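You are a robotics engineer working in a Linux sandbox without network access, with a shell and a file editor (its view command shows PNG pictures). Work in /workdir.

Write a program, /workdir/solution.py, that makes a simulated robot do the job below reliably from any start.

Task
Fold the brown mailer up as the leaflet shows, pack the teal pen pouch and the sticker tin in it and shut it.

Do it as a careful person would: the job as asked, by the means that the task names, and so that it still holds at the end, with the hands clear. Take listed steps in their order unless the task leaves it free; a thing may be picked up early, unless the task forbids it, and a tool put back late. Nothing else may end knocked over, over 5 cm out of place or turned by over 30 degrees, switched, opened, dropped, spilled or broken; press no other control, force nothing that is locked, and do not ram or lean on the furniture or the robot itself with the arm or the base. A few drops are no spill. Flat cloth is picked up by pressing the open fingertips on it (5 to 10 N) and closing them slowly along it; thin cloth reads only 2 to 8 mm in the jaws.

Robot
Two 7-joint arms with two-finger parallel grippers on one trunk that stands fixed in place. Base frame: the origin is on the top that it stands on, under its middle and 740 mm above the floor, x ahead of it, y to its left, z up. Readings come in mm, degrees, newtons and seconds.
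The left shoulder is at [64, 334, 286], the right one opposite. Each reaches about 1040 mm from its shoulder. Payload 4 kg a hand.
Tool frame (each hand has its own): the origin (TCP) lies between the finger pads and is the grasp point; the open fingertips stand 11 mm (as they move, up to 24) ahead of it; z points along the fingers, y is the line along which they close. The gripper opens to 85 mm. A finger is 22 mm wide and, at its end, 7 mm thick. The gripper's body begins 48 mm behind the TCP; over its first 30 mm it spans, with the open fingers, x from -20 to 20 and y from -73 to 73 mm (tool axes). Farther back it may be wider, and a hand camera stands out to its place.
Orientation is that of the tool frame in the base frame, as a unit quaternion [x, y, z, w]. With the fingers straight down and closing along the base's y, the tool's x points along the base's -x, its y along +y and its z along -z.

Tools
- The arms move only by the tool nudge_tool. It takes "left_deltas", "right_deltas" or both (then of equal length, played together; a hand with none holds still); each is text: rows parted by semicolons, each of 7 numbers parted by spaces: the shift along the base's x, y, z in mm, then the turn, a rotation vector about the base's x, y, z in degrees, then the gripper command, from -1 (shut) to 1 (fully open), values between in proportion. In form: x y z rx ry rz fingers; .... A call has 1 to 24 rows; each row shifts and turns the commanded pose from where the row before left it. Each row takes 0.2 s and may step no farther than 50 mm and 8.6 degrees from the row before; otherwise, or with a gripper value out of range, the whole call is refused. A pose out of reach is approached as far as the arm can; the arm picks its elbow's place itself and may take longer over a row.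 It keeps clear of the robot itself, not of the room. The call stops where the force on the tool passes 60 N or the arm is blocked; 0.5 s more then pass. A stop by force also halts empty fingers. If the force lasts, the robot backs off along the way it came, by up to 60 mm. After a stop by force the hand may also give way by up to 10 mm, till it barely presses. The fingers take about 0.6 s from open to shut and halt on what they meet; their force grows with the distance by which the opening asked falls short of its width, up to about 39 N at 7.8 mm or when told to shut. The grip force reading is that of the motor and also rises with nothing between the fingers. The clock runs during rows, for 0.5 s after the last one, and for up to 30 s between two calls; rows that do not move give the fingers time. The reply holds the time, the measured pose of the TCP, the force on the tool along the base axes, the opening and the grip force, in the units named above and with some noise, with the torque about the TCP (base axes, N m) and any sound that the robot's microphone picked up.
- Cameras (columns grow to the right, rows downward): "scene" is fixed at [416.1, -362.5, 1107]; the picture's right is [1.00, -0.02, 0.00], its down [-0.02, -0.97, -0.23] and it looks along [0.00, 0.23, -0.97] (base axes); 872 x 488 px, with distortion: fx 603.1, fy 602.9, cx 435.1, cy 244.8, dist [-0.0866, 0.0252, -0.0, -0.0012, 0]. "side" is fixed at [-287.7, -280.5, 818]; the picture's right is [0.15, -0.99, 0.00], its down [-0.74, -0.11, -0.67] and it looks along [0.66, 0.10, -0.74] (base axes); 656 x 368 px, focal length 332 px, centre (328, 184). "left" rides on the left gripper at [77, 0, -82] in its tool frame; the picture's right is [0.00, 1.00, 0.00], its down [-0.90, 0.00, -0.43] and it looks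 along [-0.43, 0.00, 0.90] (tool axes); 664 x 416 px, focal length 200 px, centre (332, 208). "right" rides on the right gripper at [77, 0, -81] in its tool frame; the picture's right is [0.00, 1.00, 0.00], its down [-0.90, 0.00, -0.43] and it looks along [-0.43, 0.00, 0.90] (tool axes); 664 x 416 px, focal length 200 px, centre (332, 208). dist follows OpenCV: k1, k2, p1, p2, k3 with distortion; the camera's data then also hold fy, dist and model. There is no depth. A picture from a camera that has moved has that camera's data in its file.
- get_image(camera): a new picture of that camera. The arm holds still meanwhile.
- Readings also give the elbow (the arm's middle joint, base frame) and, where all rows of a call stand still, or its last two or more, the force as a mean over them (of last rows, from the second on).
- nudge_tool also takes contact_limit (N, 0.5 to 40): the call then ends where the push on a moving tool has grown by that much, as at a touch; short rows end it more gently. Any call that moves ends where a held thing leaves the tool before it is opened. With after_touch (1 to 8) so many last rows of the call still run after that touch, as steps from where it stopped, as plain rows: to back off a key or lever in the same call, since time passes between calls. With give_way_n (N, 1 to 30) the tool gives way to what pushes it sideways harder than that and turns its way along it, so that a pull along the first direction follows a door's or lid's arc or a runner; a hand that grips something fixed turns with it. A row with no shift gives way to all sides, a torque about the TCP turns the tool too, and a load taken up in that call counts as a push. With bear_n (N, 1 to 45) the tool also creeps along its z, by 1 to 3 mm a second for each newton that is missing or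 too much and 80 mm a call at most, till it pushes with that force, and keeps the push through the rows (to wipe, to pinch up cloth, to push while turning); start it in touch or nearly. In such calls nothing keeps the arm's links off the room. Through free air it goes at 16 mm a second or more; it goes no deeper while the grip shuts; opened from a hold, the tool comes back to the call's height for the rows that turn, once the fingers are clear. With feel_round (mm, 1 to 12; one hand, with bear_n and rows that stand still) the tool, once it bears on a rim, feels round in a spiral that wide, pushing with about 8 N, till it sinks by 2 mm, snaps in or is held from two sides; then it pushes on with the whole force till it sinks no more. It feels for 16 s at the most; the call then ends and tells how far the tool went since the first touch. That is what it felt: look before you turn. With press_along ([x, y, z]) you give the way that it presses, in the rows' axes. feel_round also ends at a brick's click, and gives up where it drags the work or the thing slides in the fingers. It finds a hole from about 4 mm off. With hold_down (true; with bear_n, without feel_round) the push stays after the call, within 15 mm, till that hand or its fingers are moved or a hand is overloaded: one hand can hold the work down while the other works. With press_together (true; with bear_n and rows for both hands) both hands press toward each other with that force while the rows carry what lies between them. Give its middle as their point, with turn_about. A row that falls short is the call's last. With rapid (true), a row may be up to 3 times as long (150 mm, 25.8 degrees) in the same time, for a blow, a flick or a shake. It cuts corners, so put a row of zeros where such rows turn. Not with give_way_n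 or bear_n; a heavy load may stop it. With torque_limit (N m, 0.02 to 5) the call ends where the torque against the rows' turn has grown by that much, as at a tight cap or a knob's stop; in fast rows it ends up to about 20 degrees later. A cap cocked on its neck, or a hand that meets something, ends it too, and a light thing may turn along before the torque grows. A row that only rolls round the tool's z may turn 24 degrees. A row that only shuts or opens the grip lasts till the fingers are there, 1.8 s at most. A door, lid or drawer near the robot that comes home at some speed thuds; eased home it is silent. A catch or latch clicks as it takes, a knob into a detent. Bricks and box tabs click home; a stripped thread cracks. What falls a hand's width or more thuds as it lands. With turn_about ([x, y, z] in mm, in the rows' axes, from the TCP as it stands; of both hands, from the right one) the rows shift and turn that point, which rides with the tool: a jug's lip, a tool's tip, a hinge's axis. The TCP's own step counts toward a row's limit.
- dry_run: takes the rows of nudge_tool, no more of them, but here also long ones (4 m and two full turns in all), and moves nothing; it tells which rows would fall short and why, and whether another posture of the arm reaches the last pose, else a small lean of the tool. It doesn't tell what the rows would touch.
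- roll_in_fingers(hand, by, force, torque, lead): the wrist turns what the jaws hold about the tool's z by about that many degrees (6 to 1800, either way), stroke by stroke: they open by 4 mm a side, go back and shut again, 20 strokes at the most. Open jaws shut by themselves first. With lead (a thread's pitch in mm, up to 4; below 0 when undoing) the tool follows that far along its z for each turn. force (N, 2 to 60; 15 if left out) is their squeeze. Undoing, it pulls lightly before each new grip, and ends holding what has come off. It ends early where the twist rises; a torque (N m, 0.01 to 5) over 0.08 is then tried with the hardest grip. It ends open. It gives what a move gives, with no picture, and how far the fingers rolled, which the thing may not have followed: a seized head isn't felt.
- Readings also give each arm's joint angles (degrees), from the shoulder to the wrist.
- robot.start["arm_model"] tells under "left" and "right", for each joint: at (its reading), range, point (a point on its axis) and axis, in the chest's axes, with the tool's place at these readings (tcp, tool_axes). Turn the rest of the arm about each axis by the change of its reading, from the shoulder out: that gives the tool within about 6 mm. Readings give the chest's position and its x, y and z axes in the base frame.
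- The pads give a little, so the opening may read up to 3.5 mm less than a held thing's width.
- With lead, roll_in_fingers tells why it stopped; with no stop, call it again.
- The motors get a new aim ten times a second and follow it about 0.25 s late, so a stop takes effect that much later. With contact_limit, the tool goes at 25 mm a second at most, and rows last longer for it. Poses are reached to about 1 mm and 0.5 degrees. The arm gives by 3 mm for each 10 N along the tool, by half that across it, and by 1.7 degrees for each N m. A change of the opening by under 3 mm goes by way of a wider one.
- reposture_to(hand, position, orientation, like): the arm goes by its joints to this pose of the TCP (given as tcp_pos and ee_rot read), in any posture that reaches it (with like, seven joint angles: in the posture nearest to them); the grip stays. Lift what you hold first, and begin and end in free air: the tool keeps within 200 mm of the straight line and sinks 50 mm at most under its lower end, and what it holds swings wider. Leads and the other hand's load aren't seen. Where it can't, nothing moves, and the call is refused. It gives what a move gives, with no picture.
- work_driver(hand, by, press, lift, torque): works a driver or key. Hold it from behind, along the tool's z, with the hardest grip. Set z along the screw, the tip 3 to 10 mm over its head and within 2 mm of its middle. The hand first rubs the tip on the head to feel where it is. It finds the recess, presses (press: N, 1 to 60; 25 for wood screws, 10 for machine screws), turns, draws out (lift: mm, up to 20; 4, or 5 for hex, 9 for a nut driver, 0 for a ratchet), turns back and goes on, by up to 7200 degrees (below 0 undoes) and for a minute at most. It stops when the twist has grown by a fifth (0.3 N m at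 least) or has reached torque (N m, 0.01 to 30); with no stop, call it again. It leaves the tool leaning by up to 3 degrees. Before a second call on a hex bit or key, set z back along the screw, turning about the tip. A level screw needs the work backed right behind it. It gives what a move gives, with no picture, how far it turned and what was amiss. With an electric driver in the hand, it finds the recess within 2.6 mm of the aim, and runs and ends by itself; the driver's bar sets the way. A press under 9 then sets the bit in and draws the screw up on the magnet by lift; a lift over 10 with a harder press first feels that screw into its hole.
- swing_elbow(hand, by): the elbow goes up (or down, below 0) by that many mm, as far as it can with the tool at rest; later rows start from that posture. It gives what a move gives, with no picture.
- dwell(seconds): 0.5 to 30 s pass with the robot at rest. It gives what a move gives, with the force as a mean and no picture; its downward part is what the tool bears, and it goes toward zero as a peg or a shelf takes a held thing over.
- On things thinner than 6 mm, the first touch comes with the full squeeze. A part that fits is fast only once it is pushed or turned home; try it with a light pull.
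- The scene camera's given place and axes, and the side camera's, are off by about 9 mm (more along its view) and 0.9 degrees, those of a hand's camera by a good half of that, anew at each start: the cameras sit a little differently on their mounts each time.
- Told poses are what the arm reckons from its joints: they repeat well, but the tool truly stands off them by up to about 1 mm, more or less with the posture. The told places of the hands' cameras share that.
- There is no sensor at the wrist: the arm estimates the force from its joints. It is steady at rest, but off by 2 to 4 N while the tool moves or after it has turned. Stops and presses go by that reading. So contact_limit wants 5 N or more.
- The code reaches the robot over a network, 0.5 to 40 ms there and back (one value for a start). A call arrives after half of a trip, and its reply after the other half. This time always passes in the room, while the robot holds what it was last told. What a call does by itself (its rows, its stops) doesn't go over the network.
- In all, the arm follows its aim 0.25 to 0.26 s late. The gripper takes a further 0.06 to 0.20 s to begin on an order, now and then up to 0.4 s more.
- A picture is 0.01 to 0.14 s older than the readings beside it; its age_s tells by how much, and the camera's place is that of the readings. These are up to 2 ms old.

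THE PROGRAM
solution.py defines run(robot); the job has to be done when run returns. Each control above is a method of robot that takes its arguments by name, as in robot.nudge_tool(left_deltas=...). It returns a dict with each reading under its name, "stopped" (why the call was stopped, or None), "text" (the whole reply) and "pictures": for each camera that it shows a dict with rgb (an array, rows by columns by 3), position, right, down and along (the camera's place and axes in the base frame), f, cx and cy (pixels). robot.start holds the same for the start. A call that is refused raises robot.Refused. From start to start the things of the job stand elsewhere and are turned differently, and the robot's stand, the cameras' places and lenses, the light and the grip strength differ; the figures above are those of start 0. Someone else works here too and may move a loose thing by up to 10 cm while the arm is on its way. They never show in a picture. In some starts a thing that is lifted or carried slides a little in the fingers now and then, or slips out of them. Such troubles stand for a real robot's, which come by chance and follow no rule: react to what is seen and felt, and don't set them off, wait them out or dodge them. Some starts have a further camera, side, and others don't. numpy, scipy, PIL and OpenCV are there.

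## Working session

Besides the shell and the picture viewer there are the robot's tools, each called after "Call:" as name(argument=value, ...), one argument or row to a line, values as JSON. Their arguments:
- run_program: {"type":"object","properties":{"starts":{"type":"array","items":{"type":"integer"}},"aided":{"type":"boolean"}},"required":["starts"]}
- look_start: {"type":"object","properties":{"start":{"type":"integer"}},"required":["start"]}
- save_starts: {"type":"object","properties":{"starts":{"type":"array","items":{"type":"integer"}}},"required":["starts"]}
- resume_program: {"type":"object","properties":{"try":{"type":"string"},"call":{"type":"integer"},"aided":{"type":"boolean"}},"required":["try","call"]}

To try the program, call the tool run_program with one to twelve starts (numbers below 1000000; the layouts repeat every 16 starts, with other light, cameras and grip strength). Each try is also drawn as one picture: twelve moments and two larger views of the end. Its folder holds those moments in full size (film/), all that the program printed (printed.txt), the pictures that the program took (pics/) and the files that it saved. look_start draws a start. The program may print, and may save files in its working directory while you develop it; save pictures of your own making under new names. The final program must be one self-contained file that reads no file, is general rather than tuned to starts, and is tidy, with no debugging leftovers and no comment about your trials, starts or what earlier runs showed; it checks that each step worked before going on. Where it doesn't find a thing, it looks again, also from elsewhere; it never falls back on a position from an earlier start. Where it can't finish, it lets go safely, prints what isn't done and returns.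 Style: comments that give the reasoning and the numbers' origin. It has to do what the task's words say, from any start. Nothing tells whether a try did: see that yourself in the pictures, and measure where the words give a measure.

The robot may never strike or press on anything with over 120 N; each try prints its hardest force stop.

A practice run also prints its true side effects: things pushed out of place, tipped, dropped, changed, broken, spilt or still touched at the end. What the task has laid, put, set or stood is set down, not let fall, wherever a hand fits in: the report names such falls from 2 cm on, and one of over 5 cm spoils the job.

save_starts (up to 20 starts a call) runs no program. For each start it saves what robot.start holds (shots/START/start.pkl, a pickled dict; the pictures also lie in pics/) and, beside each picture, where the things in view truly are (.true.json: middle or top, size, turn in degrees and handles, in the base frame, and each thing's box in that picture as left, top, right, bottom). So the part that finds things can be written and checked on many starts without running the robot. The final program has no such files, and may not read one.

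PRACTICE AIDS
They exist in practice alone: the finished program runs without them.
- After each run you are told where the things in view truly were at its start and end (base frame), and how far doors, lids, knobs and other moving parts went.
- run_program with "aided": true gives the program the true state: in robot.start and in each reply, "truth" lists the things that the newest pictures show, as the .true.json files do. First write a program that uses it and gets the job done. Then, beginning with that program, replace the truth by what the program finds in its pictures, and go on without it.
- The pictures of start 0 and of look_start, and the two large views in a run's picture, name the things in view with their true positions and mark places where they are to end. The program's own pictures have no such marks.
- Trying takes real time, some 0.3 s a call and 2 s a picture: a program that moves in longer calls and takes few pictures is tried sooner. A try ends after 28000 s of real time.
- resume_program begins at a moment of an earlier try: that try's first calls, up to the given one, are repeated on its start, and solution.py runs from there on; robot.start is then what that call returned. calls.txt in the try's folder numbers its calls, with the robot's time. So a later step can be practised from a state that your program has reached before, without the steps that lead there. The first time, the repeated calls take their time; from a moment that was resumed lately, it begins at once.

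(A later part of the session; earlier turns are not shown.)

```bash
cd /workdir; cat src/40_vision.py src/45_track.py
```

```text
# ---------------------------------------------------------------------------- seeing

CAMERAS = ("scene", "left", "right")


def ball_chain(start, end, radius):
    """Balls (x, y, z, radius) that cover a rod."""
    count = int(norm(end - start) / radius) + 2
    return np.c_[np.linspace(start, end, count), np.full(count, radius)]


# The robot's own fixed parts: the arms' columns, the trunk's foot, bracket, pole and head.
TRUNK = np.vstack([ball_chain(SHOULDER[s] * (1, 1, 0), SHOULDER[s], 50) for s in SIDES]
                  + [ball_chain(vec(0, 0, 30), vec(0, 0, 110), 50),
                     ball_chain(vec(20, 0, 130), vec(-80, 0, 130), 42),
                     ball_chain(vec(-10, 0, 130), vec(-165, 0, 760), 24), [(-140, 0, 870, 70)]])


class View:
    """One picture with its camera, and which of its pixels are not hidden by the robot.

    Card and table top differ little in brightness, but card is redder. `red` is a mix of the
    log colour ratios in which the wood's grain cancels; it is 0 for the table, about 1 for
    flat card, up to 4 for card in shade and more for the floor. `warm` is 1 for the table and
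    near 0 for anything grey."""

    def __init__(self, camera, picture, robot_balls, table_colour=None):
        self.camera = camera
        self.told = np.array(picture["position"], float)
        self.axes = np.array([picture[k] for k in ("right", "down", "along")], float)
        self.focal = vec(picture["f"], picture.get("fy", picture["f"]))
        self.centre = vec(picture["cx"], picture["cy"])
        self.dist = np.array(picture.get("dist", np.zeros(5)), float)
        self.error = np.zeros(6)  # how the camera sits off its told pose: shift, then turn

        logs = np.log(cv2.GaussianBlur(np.float32(picture["rgb"]), (0, 0), 0.7) + 4)
        red_green, green_blue = logs[..., 0] - logs[..., 1], logs[..., 1] - logs[..., 2]
        red = 32 * red_green - 13 * green_blue
        self.light = logs[..., 1]
        self.free = self.not_behind(robot_balls)
        overexposed = logs[..., 0] > np.log(254)
        if table_colour is None:
            table_colour = self.commonest_colour(np.dstack([red, green_blue, self.light]),
                                                 self.free * ~overexposed)
        self.table_colour = table_colour
        self.warm = 1 + (green_blue - table_colour[1]) / 0.24
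        self.red = red - table_colour[0]
        self.red[overexposed & (self.warm > 0.6) & (self.red < 0.35)] = 0.35  # card or table
        self.light = self.light - table_colour[2]

    def commonest_colour(self, colours, usable):
        """The table's colour under this camera's cast. Wood and card are the commonest yellowish
        sight around the robot's feet, and of all that looks like them most is wood."""
        def alike(a, b):
            return (abs(a - b) < (2.5, 0.08, 0.6)).all(-1)

        pixels = self.project(grid(np.arange(-200, 500, 25), np.arange(-500, 501, 25), [0]))
        column, row = pixels[self.sample(usable, pixels) > 0.99].astype(int).T
        near = colours[row, column] if len(row) else colours[usable > 0.99][::300]
        yellowish = np.exp(-((near[:, 1] - 0.29) / 0.13) ** 2)
        rough = near[np.argmax(alike(near, near[:, None]).sum(1) * yellowish)]
        return np.percentile(colours[alike(colours, rough) & (usable > 0)], 40, axis=0)

    def not_behind(self, balls):
        height, width = self.light.shape
        pixels = grid(np.arange(1.5, height, 4), np.arange(1.5, width, 4))[:, ::-1]
        flat = cv2.undistortPoints(((pixels - self.centre) / self.focal)[:, None], np.eye(3),
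                                   self.dist)[:, 0]
        rays = unit(np.c_[flat, np.ones(len(flat))]) @ self.axes
        to_ball, radius = balls[:, :3] - self.told, balls[:, 3] + 3
        tangent = norm(to_ball) ** 2 - radius ** 2
        hit = rays @ to_ball[tangent > 0].T > np.sqrt(tangent[tangent > 0])
        return cv2.resize(np.float32(~hit.any(1)).reshape(-1, len(np.arange(1.5, width, 4))),
                          (width, height))

    @property
    def position(self):
        return self.told + self.error[:3] @ self.axes

    def project(self, points):
        """Pixels of points in the base frame; far outside the picture if behind the camera."""
        seen = (points - self.position) @ (self.axes.T @ rot(self.error[3:], norm(self.error[3:])))
        flat = np.clip(seen[..., :2] / np.maximum(seen[..., 2:], 1e-3), -3, 3)
        if self.dist.any():
            k1, k2, p1, p2, k3 = self.dist
            r2 = np.minimum(norm(flat)[..., None] ** 2, 2.5)
            skew = vec(p2, p1)
            flat = flat * (1 + r2 * (k1 + r2 * (k2 + r2 * k3)) + 2 * (flat @ skew)[..., None])
            flat += r2 * skew
        return flat * self.focal + self.centre

    @staticmethod
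    def sample(image, pixels):
        return ndimage.map_coordinates(image, np.moveaxis(pixels[..., ::-1], -1, 0), order=1)

    def wood(self):
        """Table top or flat card."""
        return (abs(self.warm - 1.1) < 0.65) & (abs(self.red - 0.3) < 1.7)

    def card(self):
        return self.wood() * np.clip(self.red + 0.1, 0, 1)

    def floor(self):
        return (self.warm > 1.9) | (self.red > 3)

    def paper(self):
        return (self.warm < 0.6) * np.clip((self.light + 0.8) / 0.7, 0, 1)

    def teal(self):
        return self.red < -8

    def tin(self):
        """Grey like the tin's bare metal, and better still black like its label."""
        return (self.warm < 0.6) * ~self.teal() * np.clip(0.4 - self.light, 0.8, 1)

    def lone(self):
        """Things are small patches in the wood; the robot, the leaflet and the walls are large."""
        patches, _ = ndimage.label(~self.wood())
        return np.where(np.bincount(patches.ravel())[patches] < 4000, 1, 0.4)


def evidence_map(views, evidence, xs, ys, z):
    """The mean of evidence(view), over the views that see them, for a level grid of points."""
    points = grid(xs, ys, [z])
    total, seen = 0, 0.3
    for view in views:
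        pixels = view.project(points)
        free = view.sample(view.free, pixels)
        total = total + free * view.sample(np.float32(evidence(view)), pixels)
        seen = seen + free
    return np.float32(total / seen).reshape(len(xs), len(ys))


def locate(views, is_thing, inside, outside, middle, reach, cell, yaws, allowed=None):
    """The place (x, y, yaw) within `reach` of `middle` where the points `inside` look most like
    a thing and the points `outside` least, and how well they do (1 at best, 0 by chance)."""
    points = np.vstack([inside, outside])
    weights = np.r_[np.full(len(inside), 0.5 / len(inside)),
                    np.full(len(outside), -0.5 / len(outside))]
    half = int(norm(points[:, :2]).max() / cell) + 2
    xs, ys = (m + np.arange(-reach - half * cell, reach + half * cell, cell) for m in middle[:2])
    maps = {z: evidence_map(views, lambda view: 2.0 * is_thing(view) - 1, xs, ys, z)
            for z in np.unique(points[:, 2])}
    spots = grid(xs, ys, [0]).reshape(len(xs), len(ys), 3)
    mask = (norm(spots[..., :2] - middle[:2]) < reach) & (allowed(spots) if allowed else True)
    best = -2, None
    for yaw in yaws:
        cells = np.round(placed(points, (0, 0, yaw))[:, :2] / cell).astype(int) + half
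        score = 0
        for z, level in maps.items():
            kernel = np.zeros((2 * half + 1, 2 * half + 1), np.float32)
            np.add.at(kernel, tuple(cells[points[:, 2] == z].T), weights[points[:, 2] == z])
            score = score + cv2.filter2D(level, -1, kernel, borderType=cv2.BORDER_CONSTANT)
        score = np.where(mask, cv2.GaussianBlur(score, (0, 0), 1), -1)
        i, j = np.unravel_index(score.argmax(), score.shape)
        if score[i, j] > best[0]:
            best = score[i, j], vec(xs[i], ys[j], yaw)
    return best[::-1]


def find_blank(views, middle=(350, 0), reach=700, yaws=range(-180, 180, 3)):
    """Roughly where the flat blank lies: card inside its outline, none in a band around it."""
    points = grid(np.arange(-270, 271, 6), np.arange(-150, 296, 6), [HALF_CARD])
    column, row = (points[:, :2].astype(int) + 300).T
    gap = ndimage.distance_transform_edt(LABELS < 0)[row, column]
    return locate(views, View.card, points[gap == 0], points[(gap > 4) & (gap < 30)],
                  middle, reach, 5, yaws)


# The leaflet's stand: half its size, where its face meets the table, and how far back the
# face goes for each mm of height.
LEAFLET_HALF, LEAFLET_FRONT, LEAFLET_SLOPE = vec(210, 97, 133), -90, 0.51


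def find_leaflet(views, on_table):
    """Where the leaflet stands: white along the border of its face and not just beyond."""
    def face(across, heights):
        across, height = grid(across, heights).T
        return np.c_[across, LEAFLET_FRONT + LEAFLET_SLOPE * height, np.maximum(height, 10)]

    across, heights = np.arange(-195, 196, 15), (10, 70, 130, 190, 255)
    inside = np.vstack([face(across, (10, 255)), face((-198, -185, 185, 198), heights)])
    outside = np.vstack([face(across, (-40, 285)), face((-240, -225, 225, 240), heights)])
    return locate(views, View.paper, inside, outside, (200, 0), 900, 8, np.arange(-180, 180, 4),
                  lambda points: on_table(points) > 110)


def find_table(views):
    """The table's four edges as (outward direction, distance from the origin, is it a wall).
    The top is the rectangle that holds the most wood and the least else. An edge counts as a
    wall unless the floor shows right behind it."""
    steps = np.arange(-1300, 1300, 8)
    points = grid(steps, steps)
    wood = evidence_map(views, lambda v: 1.5 * v.wood() - 0.5 - 4 * v.floor(),
                        steps, steps, 0).ravel()
    floor = evidence_map(views, lambda v: v.floor() - 0.4, steps, steps, 0).ravel()
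    wood /= 1 + (norm(points) / 800) ** 4  # far off, doors and shelves pass for wood
    points, wood, floor = points[wood != 0], wood[wood != 0], floor[wood != 0]

    def rectangle(angle):
        outward = np.array([(cos(angle + 90 * k), sin(angle + 90 * k)) for k in range(4)])
        distance, limit, wall = outward @ points.T, np.full(4, 300.0), [True] * 4
        for k in (0, 2, 1, 3) * 2:
            lane = (distance[k - 1] < limit[k - 1]) & (distance[k - 3] < limit[k - 3])
            lane &= distance[k] >= 0
            limit[k] = np.bincount(distance[k, lane].astype(int), wood[lane], 1).cumsum().argmax() + 4
            wall[k] = floor[lane & (abs(distance[k] - limit[k] - 90) < 70)].sum() <= 0
        return wood[(distance.T < limit).all(1)].sum(), list(zip(outward, limit, wall))

    rough = max(range(-45, 45, 5), key=lambda angle: rectangle(angle)[0])
    return max(map(rectangle, range(rough - 3, rough + 4)), key=lambda found: found[0])[1]


class Thing(namedtuple("Thing", "name width length corner height looks symmetry leans")):
    """A flat thing with rounded corners. In its own frame x runs across it and y along it."""

    def outline(self, grow, z):
        """Points around it, `grow` outside its rim."""
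        core = vec(self.width, self.length, 0) / 2 - self.corner * vec(1, 1, 0)
        angles = np.arange(5, 360, 10)
        outward = np.c_[cos(angles), sin(angles), 0 * angles]
        radius = self.corner + grow
        flanks = grid((-core[0] - radius, core[0] + radius), np.arange(-core[1], core[1], 6), [0])
        return np.vstack([np.sign(outward) * core + radius * outward, flanks]) + z * Z

    def balls(self):
        """Balls (x, y, z, radius) that cover it."""
        end = (self.length - self.width) / 2 * Y
        return ball_chain(self.height / 2 * Z - end, self.height / 2 * Z + end, self.width / 2)

    def find(self, views, allowed, middle=(300, 0), reach=900, ground=0):
        """Its place and score (see `locate`), if it lies at the height `ground`."""
        def looks(view):
            return self.looks(view) * (view.lone() if reach > 200 else 1)

        top = ground + self.height - 2
        inside = np.vstack([self.outline(grow, top) for grow in (-2, -5, -8, -11)])
        outside = np.vstack([self.outline(grow, top) for grow in (3, 6, 10, 14)])
        place, _ = locate(views, looks, inside, outside, middle, reach, 4,
                          range(0, self.symmetry, 10), allowed)
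        return locate(views, looks, inside, outside, place, 15, 1, place[2] + np.arange(-7, 8))

    def on_edge(self):
        """The thing as it looks when it stands on its narrow side."""
        return self._replace(width=self.height, corner=self.height / 2, height=0.7 * self.width, symmetry=180)

    def turned_like(self, place, other):
        """The same place, counted with the yaw that is nearest to the other's."""
        return place - Z * self.symmetry * round((place[2] - other[2]) / self.symmetry)


POUCH = Thing("pen pouch", 52, 135, 18, 22, View.teal, 180, (-12, 0, 12))
TIN = Thing("sticker tin", 50, 50, 25, 17, View.tin, 10, (0, 12, 25))


# ---------------------------------------------------------------------------- measuring the box

EDGE_IS_CREASE = EDGE_NEXT == np.array(
    [NAMES.index(panel.parent) if panel.parent else -2 for panel in PANELS.values()])[EDGE_PANEL]
EDGE_IS_CUT = ~EDGE_IS_CREASE & np.array(
    [beyond < 0 or PANELS[NAMES[beyond]].parent != NAMES[own]
     for own, beyond in zip(EDGE_PANEL, EDGE_NEXT)])


def carried_by(name):
    """The numbers of a panel and of all that hang on it."""
    children = [child for child in NAMES if PANELS[child].parent == name]
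    return sum(map(carried_by, children), [NAMES.index(name)])


class Outline:
    """The edges of the box that a view should show: where, and which way is out of the card."""

    def __init__(self, view, place, folds, panels=None):
        R, t = panel_frames(folds)
        bent = np.array([abs(folds[name]) > 25 for name in NAMES])[EDGE_PANEL]
        buried = [NAMES.index(ear) for s in SIDES for ear in side_creases(s)[3:] if folds["inner", s] > 80]
        wanted = (EDGE_IS_CUT | EDGE_IS_CREASE & bent) & ~np.isin(EDGE_PANEL, buried)
        index = np.flatnonzero(wanted if panels is None else wanted & np.isin(EDGE_PANEL, panels))
        own, points = EDGE_PANEL[index], box_edges(folds)[index]
        camera = local(view.position, place)
        outward, face = np.einsum("nij,nj->ni", R[own], EDGE_OUT[index]), R[own, :, 2]
        across = unit(np.cross(np.cross(face, outward), points - camera))
        across *= np.sign((across * outward).sum(1))[:, None]
        # Of the two corners of a cut edge, the outer one in the picture bounds the card.
        corner = HALF_CARD * face * np.sign((face * across).sum(1))[:, None]
        points = points + corner

        # Follow each line of sight in each panel's flat frame to see whether the panel is in it.
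        start = np.einsum("pji,pj->pi", R, camera - t)[:, None]
        sight = (points + across - camera) @ R
        part = (HALF_CARD - start[..., 2]) / (sight[..., 2] + 1e-9)
        numbers = np.arange(len(NAMES))[:, None]
        hidden = (panel_at(start + part[..., None] * sight) == numbers) & (numbers != own)
        hidden &= (part > 0) & (part < 1 - 4 / norm(sight))

        pixels = view.project(placed(points, place))
        shown = ~hidden.any(0) & (view.sample(view.free, pixels) > 0.99)
        self.view, self.index, self.corner = view, index[shown], corner[shown]
        self.pixels = pixels[shown]
        self.normal = unit(view.project(placed(points + across, place)) - pixels)[shown]
        along = view.project(placed(points + np.cross(face, outward), place)) - pixels
        self.along = unit(along[shown])
        self.normal = unit(self.normal - self.along * (self.normal * self.along).sum(1)[:, None])
        # Creases are rounded, and edges seen end on fill few pixels: both count for less.
        self.weight = np.where(EDGE_IS_CUT[self.index], 1, 0.5) * np.minimum(norm(along[shown]) * 2, 1)

    def offsets(self, edges, place):
        """How many pixels outward the edges move if the box or the camera is changed."""
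        pixels = self.view.project(placed(edges[self.index] + self.corner, place))
        return ((pixels - self.pixels) * self.normal).sum(1)

    def match(self, sigma):
        """For each edge, the offset of the nearest step in the picture that has card on its
        inner side, and how well (0 to 1) that step agrees within about `sigma` pixels."""
        view = self.view
        steps = np.arange(-np.ceil(2.5 * sigma) - 4, np.ceil(2.5 * sigma) + 5)
        pixels = (self.pixels[:, None, None] + steps[:, None, None] * self.normal[:, None, None]
                  + vec(-3, -1.5, 0, 1.5, 3)[:, None] * self.along[:, None, None])
        red, light, free = (view.sample(c, pixels).mean(2) for c in (view.red, view.light, view.free))
        red_step, light_step = (3.4 * ndimage.gaussian_filter1d(c, 0.8, order=1, mode="nearest")
                                for c in (red, light))
        # Colour is noisy in the dark; the wood's grain stays under a step of 0.2 in brightness.
        strength = np.hypot(red_step * np.exp(np.minimum(light, 0)), light_step / 0.3)
        before, peak, after = strength[:, 2:-4], strength[:, 3:-3], strength[:, 4:-2]
        tallest = ndimage.maximum_filter1d(strength, 5)[:, 3:-3]
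        where = steps[3:-3] + np.clip((after - before) / (4 * peak - 2 * (before + after) + 1e-6), -1, 1)
        vote = (peak >= tallest) * np.clip(2.5 * peak - 0.75, 0, 1) * (free[:, :-6] * free[:, 6:] > 0.9)
        vote *= np.clip(2 * np.maximum(red[:, 1:-5], red[:, 2:-4]), 0, 1)
        vote *= np.exp(-0.5 * (where / sigma) ** 2)
        best = np.arange(len(vote)), vote.argmax(1)
        return where[best], vote[best]


def agreement(views, place, folds, panels=None, sigma=1.5):
    """How many of the expected edges the pictures bear out, and how many are expected."""
    outlines = [Outline(view, place, folds, panels) for view in views]
    return (sum(outline.match(sigma)[1] @ outline.weight for outline in outlines),
            sum(outline.weight.sum() for outline in outlines))


class Mounts:
    """How each camera sits off its told pose (see View.error), and how surely that is known.
    The first spreads are those of the robot's description; the flat blank is the test chart."""

    def __init__(self):
        self.errors = np.zeros(6 * len(CAMERAS))
        self.certainty = np.diag(np.kron((2, 1, 1), (3, 3, 6, 0.3, 0.3, 0.3)) ** -2.0)

    def aim_scene(self, views, place):
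        """From a metre away, the scene camera's error shifts the blank too far for `fit_box` to
        find its edges. So the camera is first turned until it shows the blank at `place`."""
        own = [view for view in views if view.camera == "scene"]
        shown, score = find_blank(own, place, 80, place[2:])
        if score > 0.25:
            sights = [unit(vec(x, y, 0) - own[0].told) for x, y, _ in (shown, place)]
            self.errors[3:6] = np.degrees(own[0].axes @ np.cross(*sights))

    def apply(self, views):
        for view in views:
            view.error = self.errors.reshape(-1, 6)[CAMERAS.index(view.camera)]


def fit_box(views, place, folds, free=(), mounts=None, sigmas=(4, 3, 2, 1.4, 1, 1)):
    """Least squares on the edges for the box's place and the creases `free`; `mounts`, if
    given, are improved along with them. The edges are sought ever more narrowly."""
    first = 3 + len(free)
    prior = state = np.r_[place, [folds[name] for name in free], mounts.errors if mounts else []]
    certainty = np.diag(np.r_[20, 20, np.full(len(state) - 2, 6.0)] ** -2)
    if mounts:
        certainty[first:, first:] = mounts.certainty

    def unpack(values):
        if mounts:
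            mounts.errors = values[first:]
            mounts.apply(views)
        return values[:3], {**folds, **dict(zip(free, values[3:first]))}

    for sigma in sigmas:
        outlines = [Outline(view, *unpack(state)) for view in views]
        miss, vote = map(np.concatenate, zip(*(outline.match(sigma) for outline in outlines)))
        weight = vote * np.concatenate([outline.weight for outline in outlines])
        slopes = []
        for nudge in 0.1 * np.eye(len(state)):
            nudged_place, nudged_folds = unpack(state + nudge)
            edges = box_edges(nudged_folds)
            slopes.append(np.concatenate([o.offsets(edges, nudged_place) for o in outlines]))
        slopes = np.array(slopes) / 0.1
        total = slopes * weight @ slopes.T + certainty
        state = state + np.linalg.solve(total, slopes * weight @ miss + certainty @ (prior - state))
    if mounts:
        mounts.certainty = np.linalg.inv(np.linalg.inv(total)[first:, first:])
    return unpack(state)


def scan_crease(views, place, folds, name, angles):
    """The one of `angles` at which the pictures best bear out a panel's edges."""
    def support(angle):
        found, expected = agreement(views, place, {**folds, name: angle}, carried_by(name), 2.5)
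        return found - 0.35 * expected - 0.02 * abs(angle - folds[name])

    return float(max(angles, key=support))


def likely_places(views, place, folds, reach, turn, count):
    """A few places within `reach` and `turn` of `place` where the box's edges fall on steps of
    the right direction in the pictures."""
    shifts = np.arange(-reach, reach + 1, 4)
    axes = place[0] + shifts, place[1] + shifts, place[2] + np.arange(-turn, turn + 1, 2)
    places = grid(*axes)
    score = np.zeros(len(places))
    for view in views:
        outline = Outline(view, place, folds)
        slopes = [np.array(np.gradient(cv2.GaussianBlur(c, (0, 0), 1.2))) * 4.2 * scale for c, scale
                  in ((view.red, np.exp(np.minimum(view.light, 0))), (view.light, 1 / 0.3))]
        direction = np.round(atan2(*outline.normal.T[::-1]) / 30) % 6
        points = box_edges(folds)[outline.index] + outline.corner
        for k in range(6):
            strength = np.hypot(*(sin(30 * k) * down + cos(30 * k) * right for down, right in slopes))
            steps = np.float32(np.clip(2.5 * strength - 1, 0, 1) * np.clip(4 * view.red, 0, 1))
            steps = cv2.GaussianBlur(steps, (0, 0), 1.5) - 0.7 * cv2.GaussianBlur(steps, (0, 0), 10)
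            steps *= view.free
            for point, weight in zip(points[direction == k][::2], outline.weight[direction == k][::2]):
                score += weight * view.sample(steps, view.project(placed([point], places)[:, 0]))
    peaks = ndimage.maximum_filter(score.reshape(list(map(len, axes))), 5).ravel() == score
    return places[peaks][np.argsort(-score[peaks])[:count]]


def crease_limits(locked):
    """The least and greatest angle of each crease. A locked side leaves the walls little play."""
    limits = dict.fromkeys(NAMES, (-26, 122))
    for side in locked:
        limits.update(dict.fromkeys(side_creases(side), (90, 90)), front=(84, 90), back=(84, 90))
    return limits


def track_box(views, place, guesses, limits, unsure, reach, mounts):
    """The box's place and creases, and the share of its edges that the pictures bear out (0.5 to
    0.8 if right, under 0.4 by chance). The creases are near those of one of the `guesses`, except
    that `unsure` ones may be anywhere within their `limits`. If the box is not at `place` it is
    sought within `reach`. Each clear sight of it also improves the `mounts`."""
    def fitted(start, folds, sigmas=(7, 5, 3.5, 2.5, 1.7, 1.2, 1), improve=None):
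        free = [name for name in NAMES if (name in unsure or abs(folds[name]) > 4) and np.ptp(limits[name])]
        end, folds = fit_box(views, start, folds, free, improve, sigmas)
        folds = {name: float(np.clip(folds[name], *limits[name])) for name in NAMES}
        found, expected = agreement(views, end, folds)
        return end, folds, found / (expected + 20)

    states = [fitted(place, folds) for folds in guesses]
    if max(share for _, _, share in states) < 0.53:
        states += [fitted(start, folds) for folds in guesses
                   for start in likely_places(views, place, folds, reach, 32, 4)]
    place, folds, share = max(states, key=lambda state: state[2])
    for name in unsure:
        folds[name] = scan_crease(views, place, folds, name, span(limits[name][0] - 2, limits[name][1], 2))
    return fitted(place, folds, (4, 2.5, 1.7, 1.2, 1), mounts if share > 0.45 else None)
```

```bash
cd /workdir; cat src/50_plan.py
```

```text
# ---------------------------------------------------------------------------- planning

def least_gap(centres, radii, balls):
    """The least distance from the balls (..., n) to the balls (x, y, z, radius)."""
    gaps = norm(centres[..., None, :] - balls[:, :3]) - balls[:, 3]
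    return (gaps.min(-1) - radii).min(-1)


def thinned(points):
    """The outermost point in each cell of a coarse grid."""
    points = points[np.argsort(-norm(points[:, :2]))]
    cells = np.c_[points[:, :2] // 25, np.digitize(points[:, 2], (4, 40))]
    return points[np.unique(cells, axis=0, return_index=True)[1]]


def arm_line(side, centres):
    """Points along the links of an arm whose hand has these ball centres."""
    wrist = centres[..., -1, :]
    elbow = upright_elbow(side, wrist)
    return np.concatenate([centres[..., -5:-1, :], np.linspace(wrist, elbow, 5, axis=-2),
                           np.linspace(elbow, SHOULDER[side], 6, axis=-2)], -2)


def crossing(poses, places):
    """The cost of the two arms coming near each other, with their hands at {side: pose}."""
    left, right = (arm_line(side, placed(hand_shape(poses[side])[0], places)) for side in SIDES)
    distance = norm(left[:, :, None] - right[:, None])
    distance[:, :5, :5] = np.inf  # the hands' own gap doesn't depend on the place
    return squeeze(distance.min((1, 2)) - 105, 30)


def arm_balls(side, pose):
    """Balls that cover an arm with its hand at `pose` and its elbow up."""
    centres, radii = hand_shape(pose)
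    links = arm_line(side, centres)[4:]
    return np.vstack([np.c_[centres, radii], np.c_[links, np.full(len(links), 55)]])


class Room:
    """What stays put: the table, the walls, the leaflet and the robot's trunk."""

    def __init__(self, views):
        self.edges = find_table(views)
        self.leaflet, _ = find_leaflet(views, self.on_table)

    def on_table(self, points):
        """How far inside the table's edges points are."""
        return np.min([limit - points[..., :2] @ outward for outward, limit, _ in self.edges], 0)

    def wall_gap(self, points):
        return np.min([limit + (0 if wall else 1000) - points[..., :2] @ outward
                       for outward, limit, wall in self.edges], 0)

    def gap(self, points):
        """How far points are from anything that stays put, the table top apart."""
        near = local(points, self.leaflet)
        stand = norm(np.maximum(abs(near - LEAFLET_HALF * Z) - LEAFLET_HALF, 0))
        face = (LEAFLET_FRONT + LEAFLET_SLOPE * near[..., 2] - near[..., 1]) * 0.89
        z = points[..., 2]
        trunk = norm(points[..., :2]) - np.where(z < 200, 47, 25)
        columns = [norm(points[..., :2] - SHOULDER[side][:2]) - 47 for side in SIDES]
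        robot = np.min([trunk, *columns], 0) + 1000 * (z < 4)  # flat card slides under its feet
        return np.min([self.wall_gap(points), np.maximum(stand, face) - 5, robot], 0)

    def strain(self, side, centres, radii):
        """How near an arm is to its limits or to the room (see `squeeze`), for hands given by
        their balls (..., n). The joints' limits are those of the arm model: the elbow keeps
        the wrist 243 from the shoulder, the wrist bends by 117 and rolls by 175. A straight
        wrist is avoided too, since the elbow swings out wide there."""
        wrist = centres[..., -1, :]
        fingers = unit(centres[..., -2, :] - wrist)
        camera = unit(centres[..., 8, :] - centres[..., 9, :])
        elbow = upright_elbow(side, wrist)
        forearm = unit(wrist - elbow)
        along = (forearm * fingers).sum(-1)
        bend = atan2(norm(np.cross(forearm, fingers)), along)
        outward = forearm - along[..., None] * fingers
        roll = atan2(norm(np.cross(outward, camera)), (outward * camera).sum(-1))
        reach = norm(wrist - SHOULDER[side])
        links = np.linspace(SHOULDER[side][:2], wrist[..., :2], 10)  # as seen from above
        return (squeeze(reach - 245, 60) + squeeze(730 - reach, 50) + squeeze(117 - bend, 10)
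                + squeeze(bend, 20) + squeeze(170 - roll, 30) + squeeze(norm(links).min(0) - 80, 30)
                + squeeze(norm(links - SHOULDER[-side][:2]).min(0) - 130, 120)
                + squeeze((self.gap(centres) - radii).min(-1), 30)
                + squeeze(self.wall_gap(elbow) - 70, 90))

    def strain_at(self, side, pose, places):
        """`strain` for a pose in the frame of a thing, for each of the thing's places."""
        centres, radii = hand_shape(pose)
        return self.strain(side, placed(centres, places), radii)

    def misfit(self, card, places):
        """The cost of places for the box: `card` must be clear of the room, and the middle
        line of the floor, on which the hands press, well on the table."""
        middle = placed([(-90, 0, 0), (90, 0, 0)], places)
        return (squeeze(self.gap(placed(card, places)).min(-1), 20)
                + squeeze(self.on_table(middle).min(-1) - 20, 40))

    def slide_path(self, card, start, goal):
        """Places, about 8 mm apart, along which the box can slide from start to goal: straight,
        or by way of the best of many places in between."""
        scale = vec(1, 1, 3)  # a degree moves the blank's rim by about 3 mm
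        goal = np.r_[goal[:2], start[2] + wrap(goal[2] - start[2])]
        offsets = np.arange(-160, 161, 40)
        vias = (start + goal) / 2 + grid(offsets, offsets, np.arange(-60, 61, 15))
        parts = np.linspace(0, 1, 11)[1:, None, None]
        ways = np.concatenate([start + parts * (vias - start), vias + parts * (goal - vias)])
        cost = (squeeze(self.gap(placed(card, ways)).min(-1), 15)
                + squeeze(self.on_table(placed([card.mean(0)], ways))[..., 0] - 20, 30)).sum(0)
        via = vias[np.argmin(cost + (norm((vias - start) * scale) + norm((goal - vias) * scale)) / 200)]
        return np.array([start] + [a + part * (b - a) for a, b in ((start, via), (via, goal))
                                   for part in span(0, 1, 8 / (norm((b - a) * scale) + 1))])

    def route(self, side, start, goal, others, load=None):
        """Cost and poses of a way through free air from start to goal, clear of the balls `others`.
        Ways over several heights and with several detours are compared. A `load` (balls in
        the tool frame) is also kept low and over the table, in case it slips."""
        def swing(z):
            return rot(np.cross(-Z, z), atan2(norm(z[:2]), -z[2]))

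        def yaw(pose):
            """Counted so that the camera never turns past its own shoulder, the last joint's stop."""
            heading = atan2(*(pose.drawn(HAND).p - SHOULDER[side])[1::-1])
            return heading + wrap(atan2(*(pose.R[:, 0] @ swing(pose.R[:, 2]))[1::-1]) - heading)

        first, last = yaw(start), yaw(goal)
        turning = abs(last - first) + 60 * norm(goal.R[:, 2] - start.R[:, 2])
        parts = span(0, 1, 1 / max(6, turning / 7.5, norm(goal.p - start.p) / 36))
        turns = [swing((1 - k) * start.R[:, 2] + k * goal.R[:, 2]) @ rot(Z, first + k * (last - first))
                 @ tool_axes(-Z, X) for k in parts]
        opening = start.w if load is not None else min(start.w, goal.w)

        def line(pose, a, b):
            return [pose._replace(p=a + k * (b - a)) for k in span(0, 1, 36 / (norm(b - a) + 1))]

        def way(height, detour):
            a, b = (pose.raised(max(0, height - pose.p[2])).p for pose in (start, goal))
            across = [Pose(a + k * (b - a) + aside, R, opening)
                      for k, aside, R in zip(parts, detour, turns)]
            aside = detour[-1]
            return (line(start, start.p, a) + line(start, a, a + aside) + across
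                    + line(goal, b + aside, b) + line(goal, b, goal.p))

        def length(poses):
            return norm(np.diff([pose.p for pose in [start] + poses], axis=0)).sum() / 400

        # Detours are bulges and side steps to six sides, and the swing around the arm's column.
        detours = [np.outer(shape, far * vec(cos(a), sin(a), 0)) for shape in (sin(180 * parts), parts ** 0)
                   for far, a in [(0, 0), *grid((70, 170), range(0, 360, 60))]]
        a, b = (complex(*(pose.p - SHOULDER[side])[:2]) for pose in (start, goal))
        for wider in (1, 1.3):
            arc = a ** (1 - parts) * b ** parts * wider ** sin(180 * parts) - (a + parts * (b - a))
            detours.append(np.c_[arc.real, arc.imag, 0 * parts])
        best = np.inf, None
        for poses in sorted((way(height, detour) for height in (0, 90, 130, 180, 240, 300, 360)
                             for detour in detours), key=length):
            if length(poses) >= best[0]:
                break
            centres, radii = map(np.array, zip(*map(hand_shape, poses)))
            cost = self.strain(side, centres, radii) + 3 * squeeze(least_gap(centres, radii, others), 15)
            cost += squeeze(least_gap(arm_line(side, centres)[:, 5:], 45, others), 15)
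            if load is not None:
                carried = np.array([pose.p + load[:, :3] @ pose.R.T for pose in poses])
                cost += squeeze(least_gap(carried, load[:, 3], others) + 10, 15)
                cost += squeeze((self.gap(carried) - load[:, 3]).min(1), 20)
                cost += np.minimum(squeeze(self.on_table(carried).min(1) - 20, 40), 1)
            best = min(best, (length(poses) + cost.sum(), poses), key=lambda found: found[0])
        return best


class Rehearsal:
    """Stands in for the Job while a stage is run dry, and notes the room that it takes."""

    def __init__(self, stage, side, folds):
        self.folds, self.locked = dict(folds), set()
        self.hands, self.poses, self.pairs = {}, [], []
        self.card = thinned(box_edges(folds))
        stage.work(self, side)

    def move(self, paths, **_):
        for side, poses in paths.items():
            self.hands[side] = poses[-1]
            for pose in poses[::-1]:
                if not any(s == side and norm(hand_shape(pose)[0] - hand_shape(known)[0]).max() < 25
                           for s, known in self.poses):
                    self.poses.append((side, pose))

    def reach(self, poses, *_):
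        self.move({side: [pose] for side, pose in poses.items()})
        self.wait()

    pinch = reach

    def press(self, side, pose, _):
        self.move({side: [pose]})

    def let_go(self, sides, distance=70):
        self.move({side: [self.hands[side].drawn(distance)] for side in sides})

    def wait(self, *_):
        self.pairs.append(dict(self.hands))

    pack = wait

    def listen(self):
        return 2

    def pinches(self, _):
        return True

    def overhangs(self, _):
        return False

    def measure(self, guesses=({},)):
        self.expect(guesses[0])

    def expect(self, folds):
        before = dict(self.folds)
        for part in (0.1, 0.5, 1):
            self.folds.update({name: before[name] + part * (folds[name] - before[name]) for name in folds})
            self.card = thinned(np.vstack([self.card, box_edges(self.folds)]))

    def cost(self, room, places):
        """The stage's cost for each place of the box; facing the robot squarely is preferred."""
        if len(places) > 500:  # in parts, to save memory
            return np.concatenate([self.cost(room, part) for part in np.array_split(places, 2)])
        cost = room.misfit(self.card, places) + (wrap(places[:, 2] - 90) / 150) ** 2
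        fit = cost < 3
        cost[fit] += np.max([room.strain_at(side, pose, places[fit]) for side, pose in self.poses]
                            + [crossing(pair, places[fit]) for pair in self.pairs], 0)
        return np.where(fit, cost, 1000)

    def footprint(self):
        """Balls for all that comes low enough to touch a thing lying on the table."""
        hands = [np.column_stack(hand_shape(pose)) for _, pose in self.poses]
        balls = np.vstack([np.c_[self.card, np.zeros(len(self.card))], *hands])
        return balls[balls[:, 2] - balls[:, 3] < 40]
```

```bash
cd /workdir; cat src/60_stages.py
```

```text
# ---------------------------------------------------------------------------- the stages
#
# A crease keeps about half of the angle that it was folded to, and some 12 degrees more if it
# is held there for half a minute.
# `s` is the side of the hand that leads; most stages can be done mirrored.

SET_TIME = 30


def outward(s):
    """The camera on the arm's own side, where it is out of the other hand's way."""
    return 90 * s - 90


def lookout(s):
    """From here a hand camera sees the open box."""
    return tip(s * 140, -10, 130, lean=5)


def lift_flap(job, s, panel, finger, length, ramp, angle, curl=0):
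    """Lift the flat flap that ends in `panel` to `angle`. finger(out, z, ramp) is a pose counted
    from the flap's crease; a flap with more creases in it shortens by `curl` on the way.

    The side of the shut fingers pushes 6 mm into the flap's edge (10 N) and takes it up by
    friction, leaning back to make a ramp. While card and fingertip both start on the table, that
    hold is precarious. So a first pass only breaks the crease; it leaves the edge some 12 mm up,
    and the second pass gets well under it."""
    low = -5 if job.overhangs(finger(length, 0)) else -1  # beyond the table's edge, card droops

    def sweep(last, under):
        job.move({s: [finger(length + 7, 12), finger(length + 7, low + 0.5)]})
        job.move({s: [finger(length - 6, low)]}, step=3)
        angles = span(0, last, 4)
        radii = length - 6 - (curl + under) * np.minimum(angles / 30, 1)
        job.move({s: [finger(r * cos(a), low + r * sin(a), min(ramp, 1.7 * a))
                      for a, r in zip(angles, radii)]})

    sweep(min(angle, 42), 0)
    job.move({s: [finger(length + 7, length / 2 + 10)]}, step=10)
    job.measure(guesses=[{}, {panel: 14}])
    sweep(angle, 5)


def fold_front_wall(job, s):
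    def finger(out, z, ramp=0):
        return tip(s * 26, -WALL_V - out, z, lean=ramp, point=(-PAD, 0))  # beside the notch

    holder = tip(s * 26, 36, 3, cam=outward(-s), lean=-5)  # in line, so the blank doesn't spin
    job.reach({s: finger(WALL + 7, 90), -s: holder.raised(90)})
    job.press(-s, holder, 12)
    lift_flap(job, s, "front", finger, WALL, ramp=25, angle=60)
    job.move({s: [finger(11, 45, 25)]
              + [finger(50 * cos(a), HALF_CARD + 50 * sin(a), 25) for a in span(78, 153, 8)]}, step=8)
    job.wait(SET_TIME)
    job.move({s: [finger(-7, 55, 25), finger(33, 70, 25)]}, step=15)
    job.move({s: [finger(WALL + 7, 100)], -s: [holder.raised(100)]})
    job.expect({"front": 88, ("front ear", 1): -7, ("front ear", -1): -7})


def fold_back_ear(job, s):
    """Fold a back ear right over while its wall still lies flat; it springs back upright."""
    def finger(out, z, ramp=0):
        return tip(s * (EAR_U + out), 82, z, cam=outward(s), lean=8, tilt=s * ramp, point=(-PAD, 0))

    holder = tip(-s * 70, 80, 4, cam=outward(-s), lean=10)
    job.reach({s: finger(58, 90), -s: holder.raised(90)})
    job.press(-s, holder, 10)
    lift_flap(job, s, ("back ear", s), finger, EAR_END - EAR_U, ramp=8, angle=60)
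    job.move({s: [finger(*spot) for spot in ((0, 40), (-16, 38), (-34, 31), (-51, 22), (-56, 12.5))]},
             step=10)
    job.move({s: [finger(-56, 90)]})
    job.move({s: [finger(30, 100).jaws(85)], -s: [holder.raised(90)]})
    job.expect({("back ear", s): 86})


def fold_front_ears(job, _):
    """Pinch both front ears and turn them in together; their torques cancel."""
    def grip(s, angle):
        return tip(s * (EAR_U + 38 * cos(angle)), 38 * sin(angle) - WALL_V, 35,
                   cam=atan2(-sin(angle), -s * cos(angle)))

    start = {s: job.folds["front ear", s] for s in SIDES}
    job.reach({s: grip(s, start[s]).jaws(60).raised(75) for s in SIDES})
    job.pinch({s: grip(s, start[s]) for s in SIDES}, 60)
    job.move({s: [grip(s, a) for a in np.linspace(start[s], 150, 22)] for s in SIDES})
    job.wait(SET_TIME)
    job.move({s: [grip(s, a) for a in span(150, 90, 7.5)] for s in SIDES})
    job.let_go(SIDES)
    job.expect({("front ear", s): 89 for s in SIDES})


def raise_back_wall(job, s):
    """Raise the back wall by both ears, in three strokes since a wrist can only lean so far.
    An ear may pivot in a weak grip, so the hands also bear down, with 8 N each: then the box
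    cannot slide away. The wall would spring back, so hand s holds it until a side has locked it.
    It stops at 87 degrees: under 84 the ears prop the side up, over 90 the side hits a wing."""
    def grip(side, angle, lean, height, depth):
        return tip(side * EAR_U, WALL_V + height * cos(angle) - depth * sin(angle),
                   HALF_CARD + height * sin(angle) + depth * cos(angle), lean=lean)

    job.reach({side: grip(side, 0, 0, 17, 22).jaws(45).raised(100) for side in SIDES})
    job.pinch({side: grip(side, 0, 0, 17, 22) for side in SIDES}, 45)
    for angle, spot in ((0, (17, 22)), (29, (17, 24)), (58, (24, 27))):
        for side in (-s, s) if angle else ():
            job.let_go([side], 5)
            job.pinch({side: grip(side, angle, 0, *spot)}, 27)
            job.move({side: [grip(side, angle, 0, *spot).raised(-3)]})
        job.move({side: [grip(side, angle + lean, lean, *spot).raised(-min(3, (angle + lean) / 10))
                         for lean in span(0, 29, 5)] for side in SIDES})
        job.expect({"back": angle + 29, "floor": 0})
    job.move({s: [grip(s, 87, 29, *spot).raised(-5)]})  # 15 N keep the floor down
    job.let_go([-s])
    job.move({-s: [tip(-s * 115, -15, 115, w=27)]})
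    roll_side(job, -s)
    job.let_go([s])


def fold_other_side(job, s):
    holder = tip(-s * EAR_U, -5, 30, lean=8)
    job.reach({s: lookout(s), -s: holder.jaws(40).raised(70)})
    job.pinch({-s: holder}, 40)
    job.move({-s: [holder.raised(-4)]})
    roll_side(job, s)
    job.let_go([-s])


def side_states(s):
    """How a side flap can be: half rolled, lying, sprung out again after rolling, or rolled."""
    return [dict(zip(side_creases(s), angles))
            for angles in ((46, 50, 19), (0, 0, 10), (50, 50, 60), (90, 80, 100))]


def bend_side(job, s):
    """Bend a side flap over the ears with shut fingers; an open fingertip would fold under it."""
    def finger(out, z, ramp=0):
        lean = np.clip(z / 8, 0, 10)  # upright on the table, clear of the lid higher up
        return tip(s * (SIDE_U + out), 7 - lean, z, cam=outward(s), lean=lean, tilt=s * ramp,
                   point=(-PAD, 0))

    job.reach({s: finger(139, 100)})
    lift_flap(job, s, ("inner", s), finger, SIDE_END - SIDE_U, ramp=15, angle=30, curl=12)
    job.move({s: [finger(*spot) for spot in ((72, 78, 22), (40, 97, 28), (0, 102, 25),
                                             (-28, 90, 18), (-44, 66, 8), (-48, 42, 0))]}, step=10)
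    job.move({s: [finger(-48, 135), finger(70, 140).jaws(85)]}, step=25)
    job.measure(guesses=side_states(s))


def lock_side(job, s):
    """Take a bent side flap down inside the box and drive its tabs into the floor's slots."""
    def fork(z, w, tilt=0, out=0):
        """Open fingers, the outer one's tip at height z and `out` from the upright wall."""
        return tip(s * (100 + out), -5, z, lean=8, tilt=s * tilt, w=w, point=(0, -s * w / 2))

    def draw(*steps):
        """One call a step, since the fingers may lag behind the arm by half a second."""
        for z, w in steps:
            job.move({s: [fork(z, w)]})

    # The outer finger stands the wall up while the inner one sweeps the flap over and down.
    job.move({s: [fork(125, 46, 15, 110), fork(48, 46, 20, 110)]})
    job.move({s: [fork(50, 46, 35, 58), fork(46, 46, 35)]}, step=10)
    job.move({s: [fork(40, 46, 17), fork(37, 46)]}, step=5.5, turn=3)
    job.listen()
    draw((31, 41), (24, 36), (17, 31))
    # The tabs stand 2 mm proud, so the flap has to rise as they pass over the floor. The fingers
    # rise with it; else their friction jams it.
    for _ in range(4):
        draw((11, 27), (12.5, 23), (14, 19), (15, 14))
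        job.move({s: [fork(14, 10).jaws(0)]})
        if job.pinches(s):
            break
    drawn_up = job.pinches(s)
    job.move({s: [fork(12, 10).jaws(0), fork(12, 10).jaws(8)]})
    job.move({s: [fork(12, 36, out=13)]})
    job.move({s: [fork(78, 36, out=13)]})
    if drawn_up:
        job.press(s, tip(s * 93, -5, 66, lean=8), 14)  # the tabs snap in at a good 20 N
    job.move({s: [tip(s * 93, -5, 140, lean=8)]})
    if job.listen() >= 2:
        job.expect(dict.fromkeys(side_creases(s), 90))
        job.locked.add(s)
    else:
        job.measure(guesses=side_states(s))


def roll_side(job, s):
    for _ in range(6):
        (bend_side if job.folds["outer", s] < 25 else lock_side)(job, s)
        if s in job.locked:
            return
    raise Trouble("the side's tabs do not click home")


def pack_pouch(job, _):
    job.reach({side: lookout(side) for side in SIDES})
    job.pack(POUCH, (90, -90))


def pack_tin(job, _):
    """The tin goes on the pouch, which leaves the way free for the wings and the tuck flap."""
    job.reach({side: lookout(side) for side in SIDES})
    job.pack(TIN, (0,))


def on_lid(slope, along, inside):
    """v and z of a point `along` the lid from its hinge and `inside` of its plane, when the lid
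    has come down by `slope` from upright."""
    return 60 - along * sin(slope) - inside * cos(slope), 64.4 + along * cos(slope) - inside * sin(slope)


# How the lid can be after shutting it: shut, or sprung up again with its flap outside.
LID_STATES = [{"lid": 93, "tuck": 86}, {"lid": 64, "tuck": 50}]


def lid_slope(folds):
    return folds["back"] + folds["lid"] - 90


def crease_tuck(job, s):
    def grip(slope, angle):
        return tip(s * 35, *on_lid(slope, LID + 24 * cos(angle), 24 * sin(angle)), cam=outward(s),
                   lean=slope + angle)

    holder = tip(-s * EAR_U, -20, 30, lean=15)
    job.reach({s: grip(-4, 0).jaws(70).drawn(66), -s: holder.jaws(40).raised(65)})
    job.pinch({-s: holder}, 40)
    job.move({-s: [holder.raised(-4)]})
    job.pinch({s: grip(-4, 0)}, 70)
    # The lid is tipped back meanwhile, which saves the wrist 17 degrees of lean.
    job.move({s: [grip(-4 - 0.2 * a, a) for a in span(0, 85, 5)]
              + [grip(13 - 0.4 * a, a) for a in span(85, 45, 5)]})
    job.let_go([s])
    job.let_go([-s])
    job.expect({"tuck": 39})


def fold_wings(job, s):
    """Turn both wings in and lower the lid by them until they are inside the box. Then one
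    hand takes over and holds the lid low until it stays half shut and traps the wings."""
    def grip(side, angle, slope):
        out = vec(side * cos(angle), -sin(angle), 0)
        R = rot(X, slope) @ tool_axes(-cos(10) * Z - sin(10) * out, out)
        spot = vec(side * (WING_U + 36 * cos(angle)), *on_lid(slope, 72, 36 * sin(angle)))
        return Pose(spot, R, 0).drawn(tip_length(0))

    def finger(slope, above=HALF_CARD):
        return tip(s * 30, *on_lid(slope, 75, -above), cam=outward(s), lean=8, point=(0, -s * 7))

    job.reach({side: grip(side, 10, -2).jaws(70).drawn(60) for side in SIDES})
    job.pinch({side: grip(side, 10, -2) for side in SIDES}, 70)
    job.move({side: [grip(side, a, -2) for a in span(10, 98, 5)]
              + [grip(side, min(98, 103 - slope / 4), slope) for slope in span(-2, 48, 5)]
              for side in SIDES})
    job.let_go([s], 38)
    job.move({s: [tip(s * 150, -70, 190, lean=20), tip(s * 120, 10, 190, cam=outward(s), lean=8),
                  tip(s * 30, 5, 190, cam=outward(s), lean=8), finger(48, 12)]})
    job.move({s: [finger(49)]}, step=3)
    job.let_go([-s], 38)
    job.move({-s: [tip(-s * 130, -140, 130, lean=40)]})
    job.move({s: [finger(slope) for slope in span(49, 72, 4)]}, step=3)
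    job.wait(SET_TIME)
    job.move({s: [finger(slope) for slope in span(72, 36, 6)] + [finger(36).raised(50)]})
    job.expect({"lid": 59, "back": 86, "tuck": 30, ("wing", 1): 88, ("wing", -1): 88})


def shut_lid(job, s):
    """One finger curls the tuck flap in behind the front wall, then the other one of the same
    hand presses the lid down. The second hand stands behind the box as a stop."""
    def curl(slope, angle, radius=33, lean=25):
        spot = on_lid(slope, LID + radius * cos(angle), radius * sin(angle))
        return tip(s * 10, *spot, cam=outward(s), lean=lean, w=42, point=(0, s * 21))

    def push(slope, lean, w):
        return tip(s * 10, *on_lid(slope, 78, -HALF_CARD), cam=outward(s), lean=lean, w=w,
                   point=(0, -s * w / 2))

    def stop(v, z):
        return tip(-s * 15, v, z, cam=90, w=80)

    slope = lid_slope(job.folds)
    job.reach({s: curl(slope - 15, 18, 42), -s: stop(85, 170)})
    job.move({-s: [stop(85, 40)]})
    job.move({-s: [stop(73.5, 40)]}, step=4)
    # The flap's edge passes over the front wall only while the lid slopes by less than 60 degrees,
    # and comes down behind it only if it is curled by more than 104. Some 10 are lost to give.
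    if slope > 60:  # a finger's pad lifts the lid by the flap's edge, and the wings keep it up
        tuck = job.folds["tuck"]
        way = [(slope, -10, 85), (slope, tuck, 75), (slope, tuck, 52), (48, tuck, 52), (48, tuck, 78),
               (40, -10, 80)]
        job.move({s: [curl(*spot, lean=45).drawn(-18) for spot in way] + [curl(38, 18, 42)]}, step=8)
        slope = 52
    job.move({s: [curl(np.interp(a, (40, 90), (slope, 51)), a, np.interp(a, (40, 90), (42, 33)))
                  for a in span(20, 124, 5)]})
    job.move({s: [curl(51 + k, 124, lean=25 + k) for k in span(0, 15, 3)]})
    job.move({s: [push(69 + k, 40 - 5 * k, 42 + 3.3 * k) for k in range(8)]})
    job.move({s: [push(83, 5, 65), push(91, 5, 65)]}, step=3)
    job.move({s: [push(91, 5, 65).raised(90)], -s: [stop(90, 40)]})
    job.move({-s: [stop(90, 150)]})
    job.reach({side: lookout(side) for side in SIDES}, LID_STATES)


def stands(least):
    """The check that a stage's creases have kept at least this angle."""
    return lambda job, stage: all(job.folds[name] >= least for name in stage.creases)


# `sides` are the hands that may lead; `creases` are measured afresh after the stage.
Stage = namedtuple("Stage", "name work sides creases done")
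STAGES = [
    Stage("fold the front wall", fold_front_wall, SIDES, ("front",), stands(80)),
    *(Stage(f"fold the {ARM[s]} back ear", fold_back_ear, (s,), (("back ear", s),), stands(70))
      for s in SIDES),
    Stage("fold the front ears", fold_front_ears, (1,), (("front ear", 1), ("front ear", -1)), stands(70)),
    Stage("raise the back wall", raise_back_wall, SIDES, ("back",), lambda job, _: job.locked),
    *(Stage(f"fold the {ARM[s]} side", fold_other_side, (s,), (), lambda job, stage: stage.sides[0] in job.locked)
      for s in SIDES),
    Stage("pack the pen pouch", pack_pouch, (1,), (), lambda job, _: POUCH in job.packed),
    Stage("pack the sticker tin", pack_tin, (1,), (), lambda job, _: TIN in job.packed),
    Stage("crease the tuck flap", crease_tuck, SIDES, ("back", "tuck"), stands(25)),
    Stage("fold the wings in", fold_wings, SIDES, ("lid",), stands(48)),
    Stage("shut the lid", shut_lid, SIDES, ("lid",), lambda job, _: lid_slope(job.folds) > 80),
]
```

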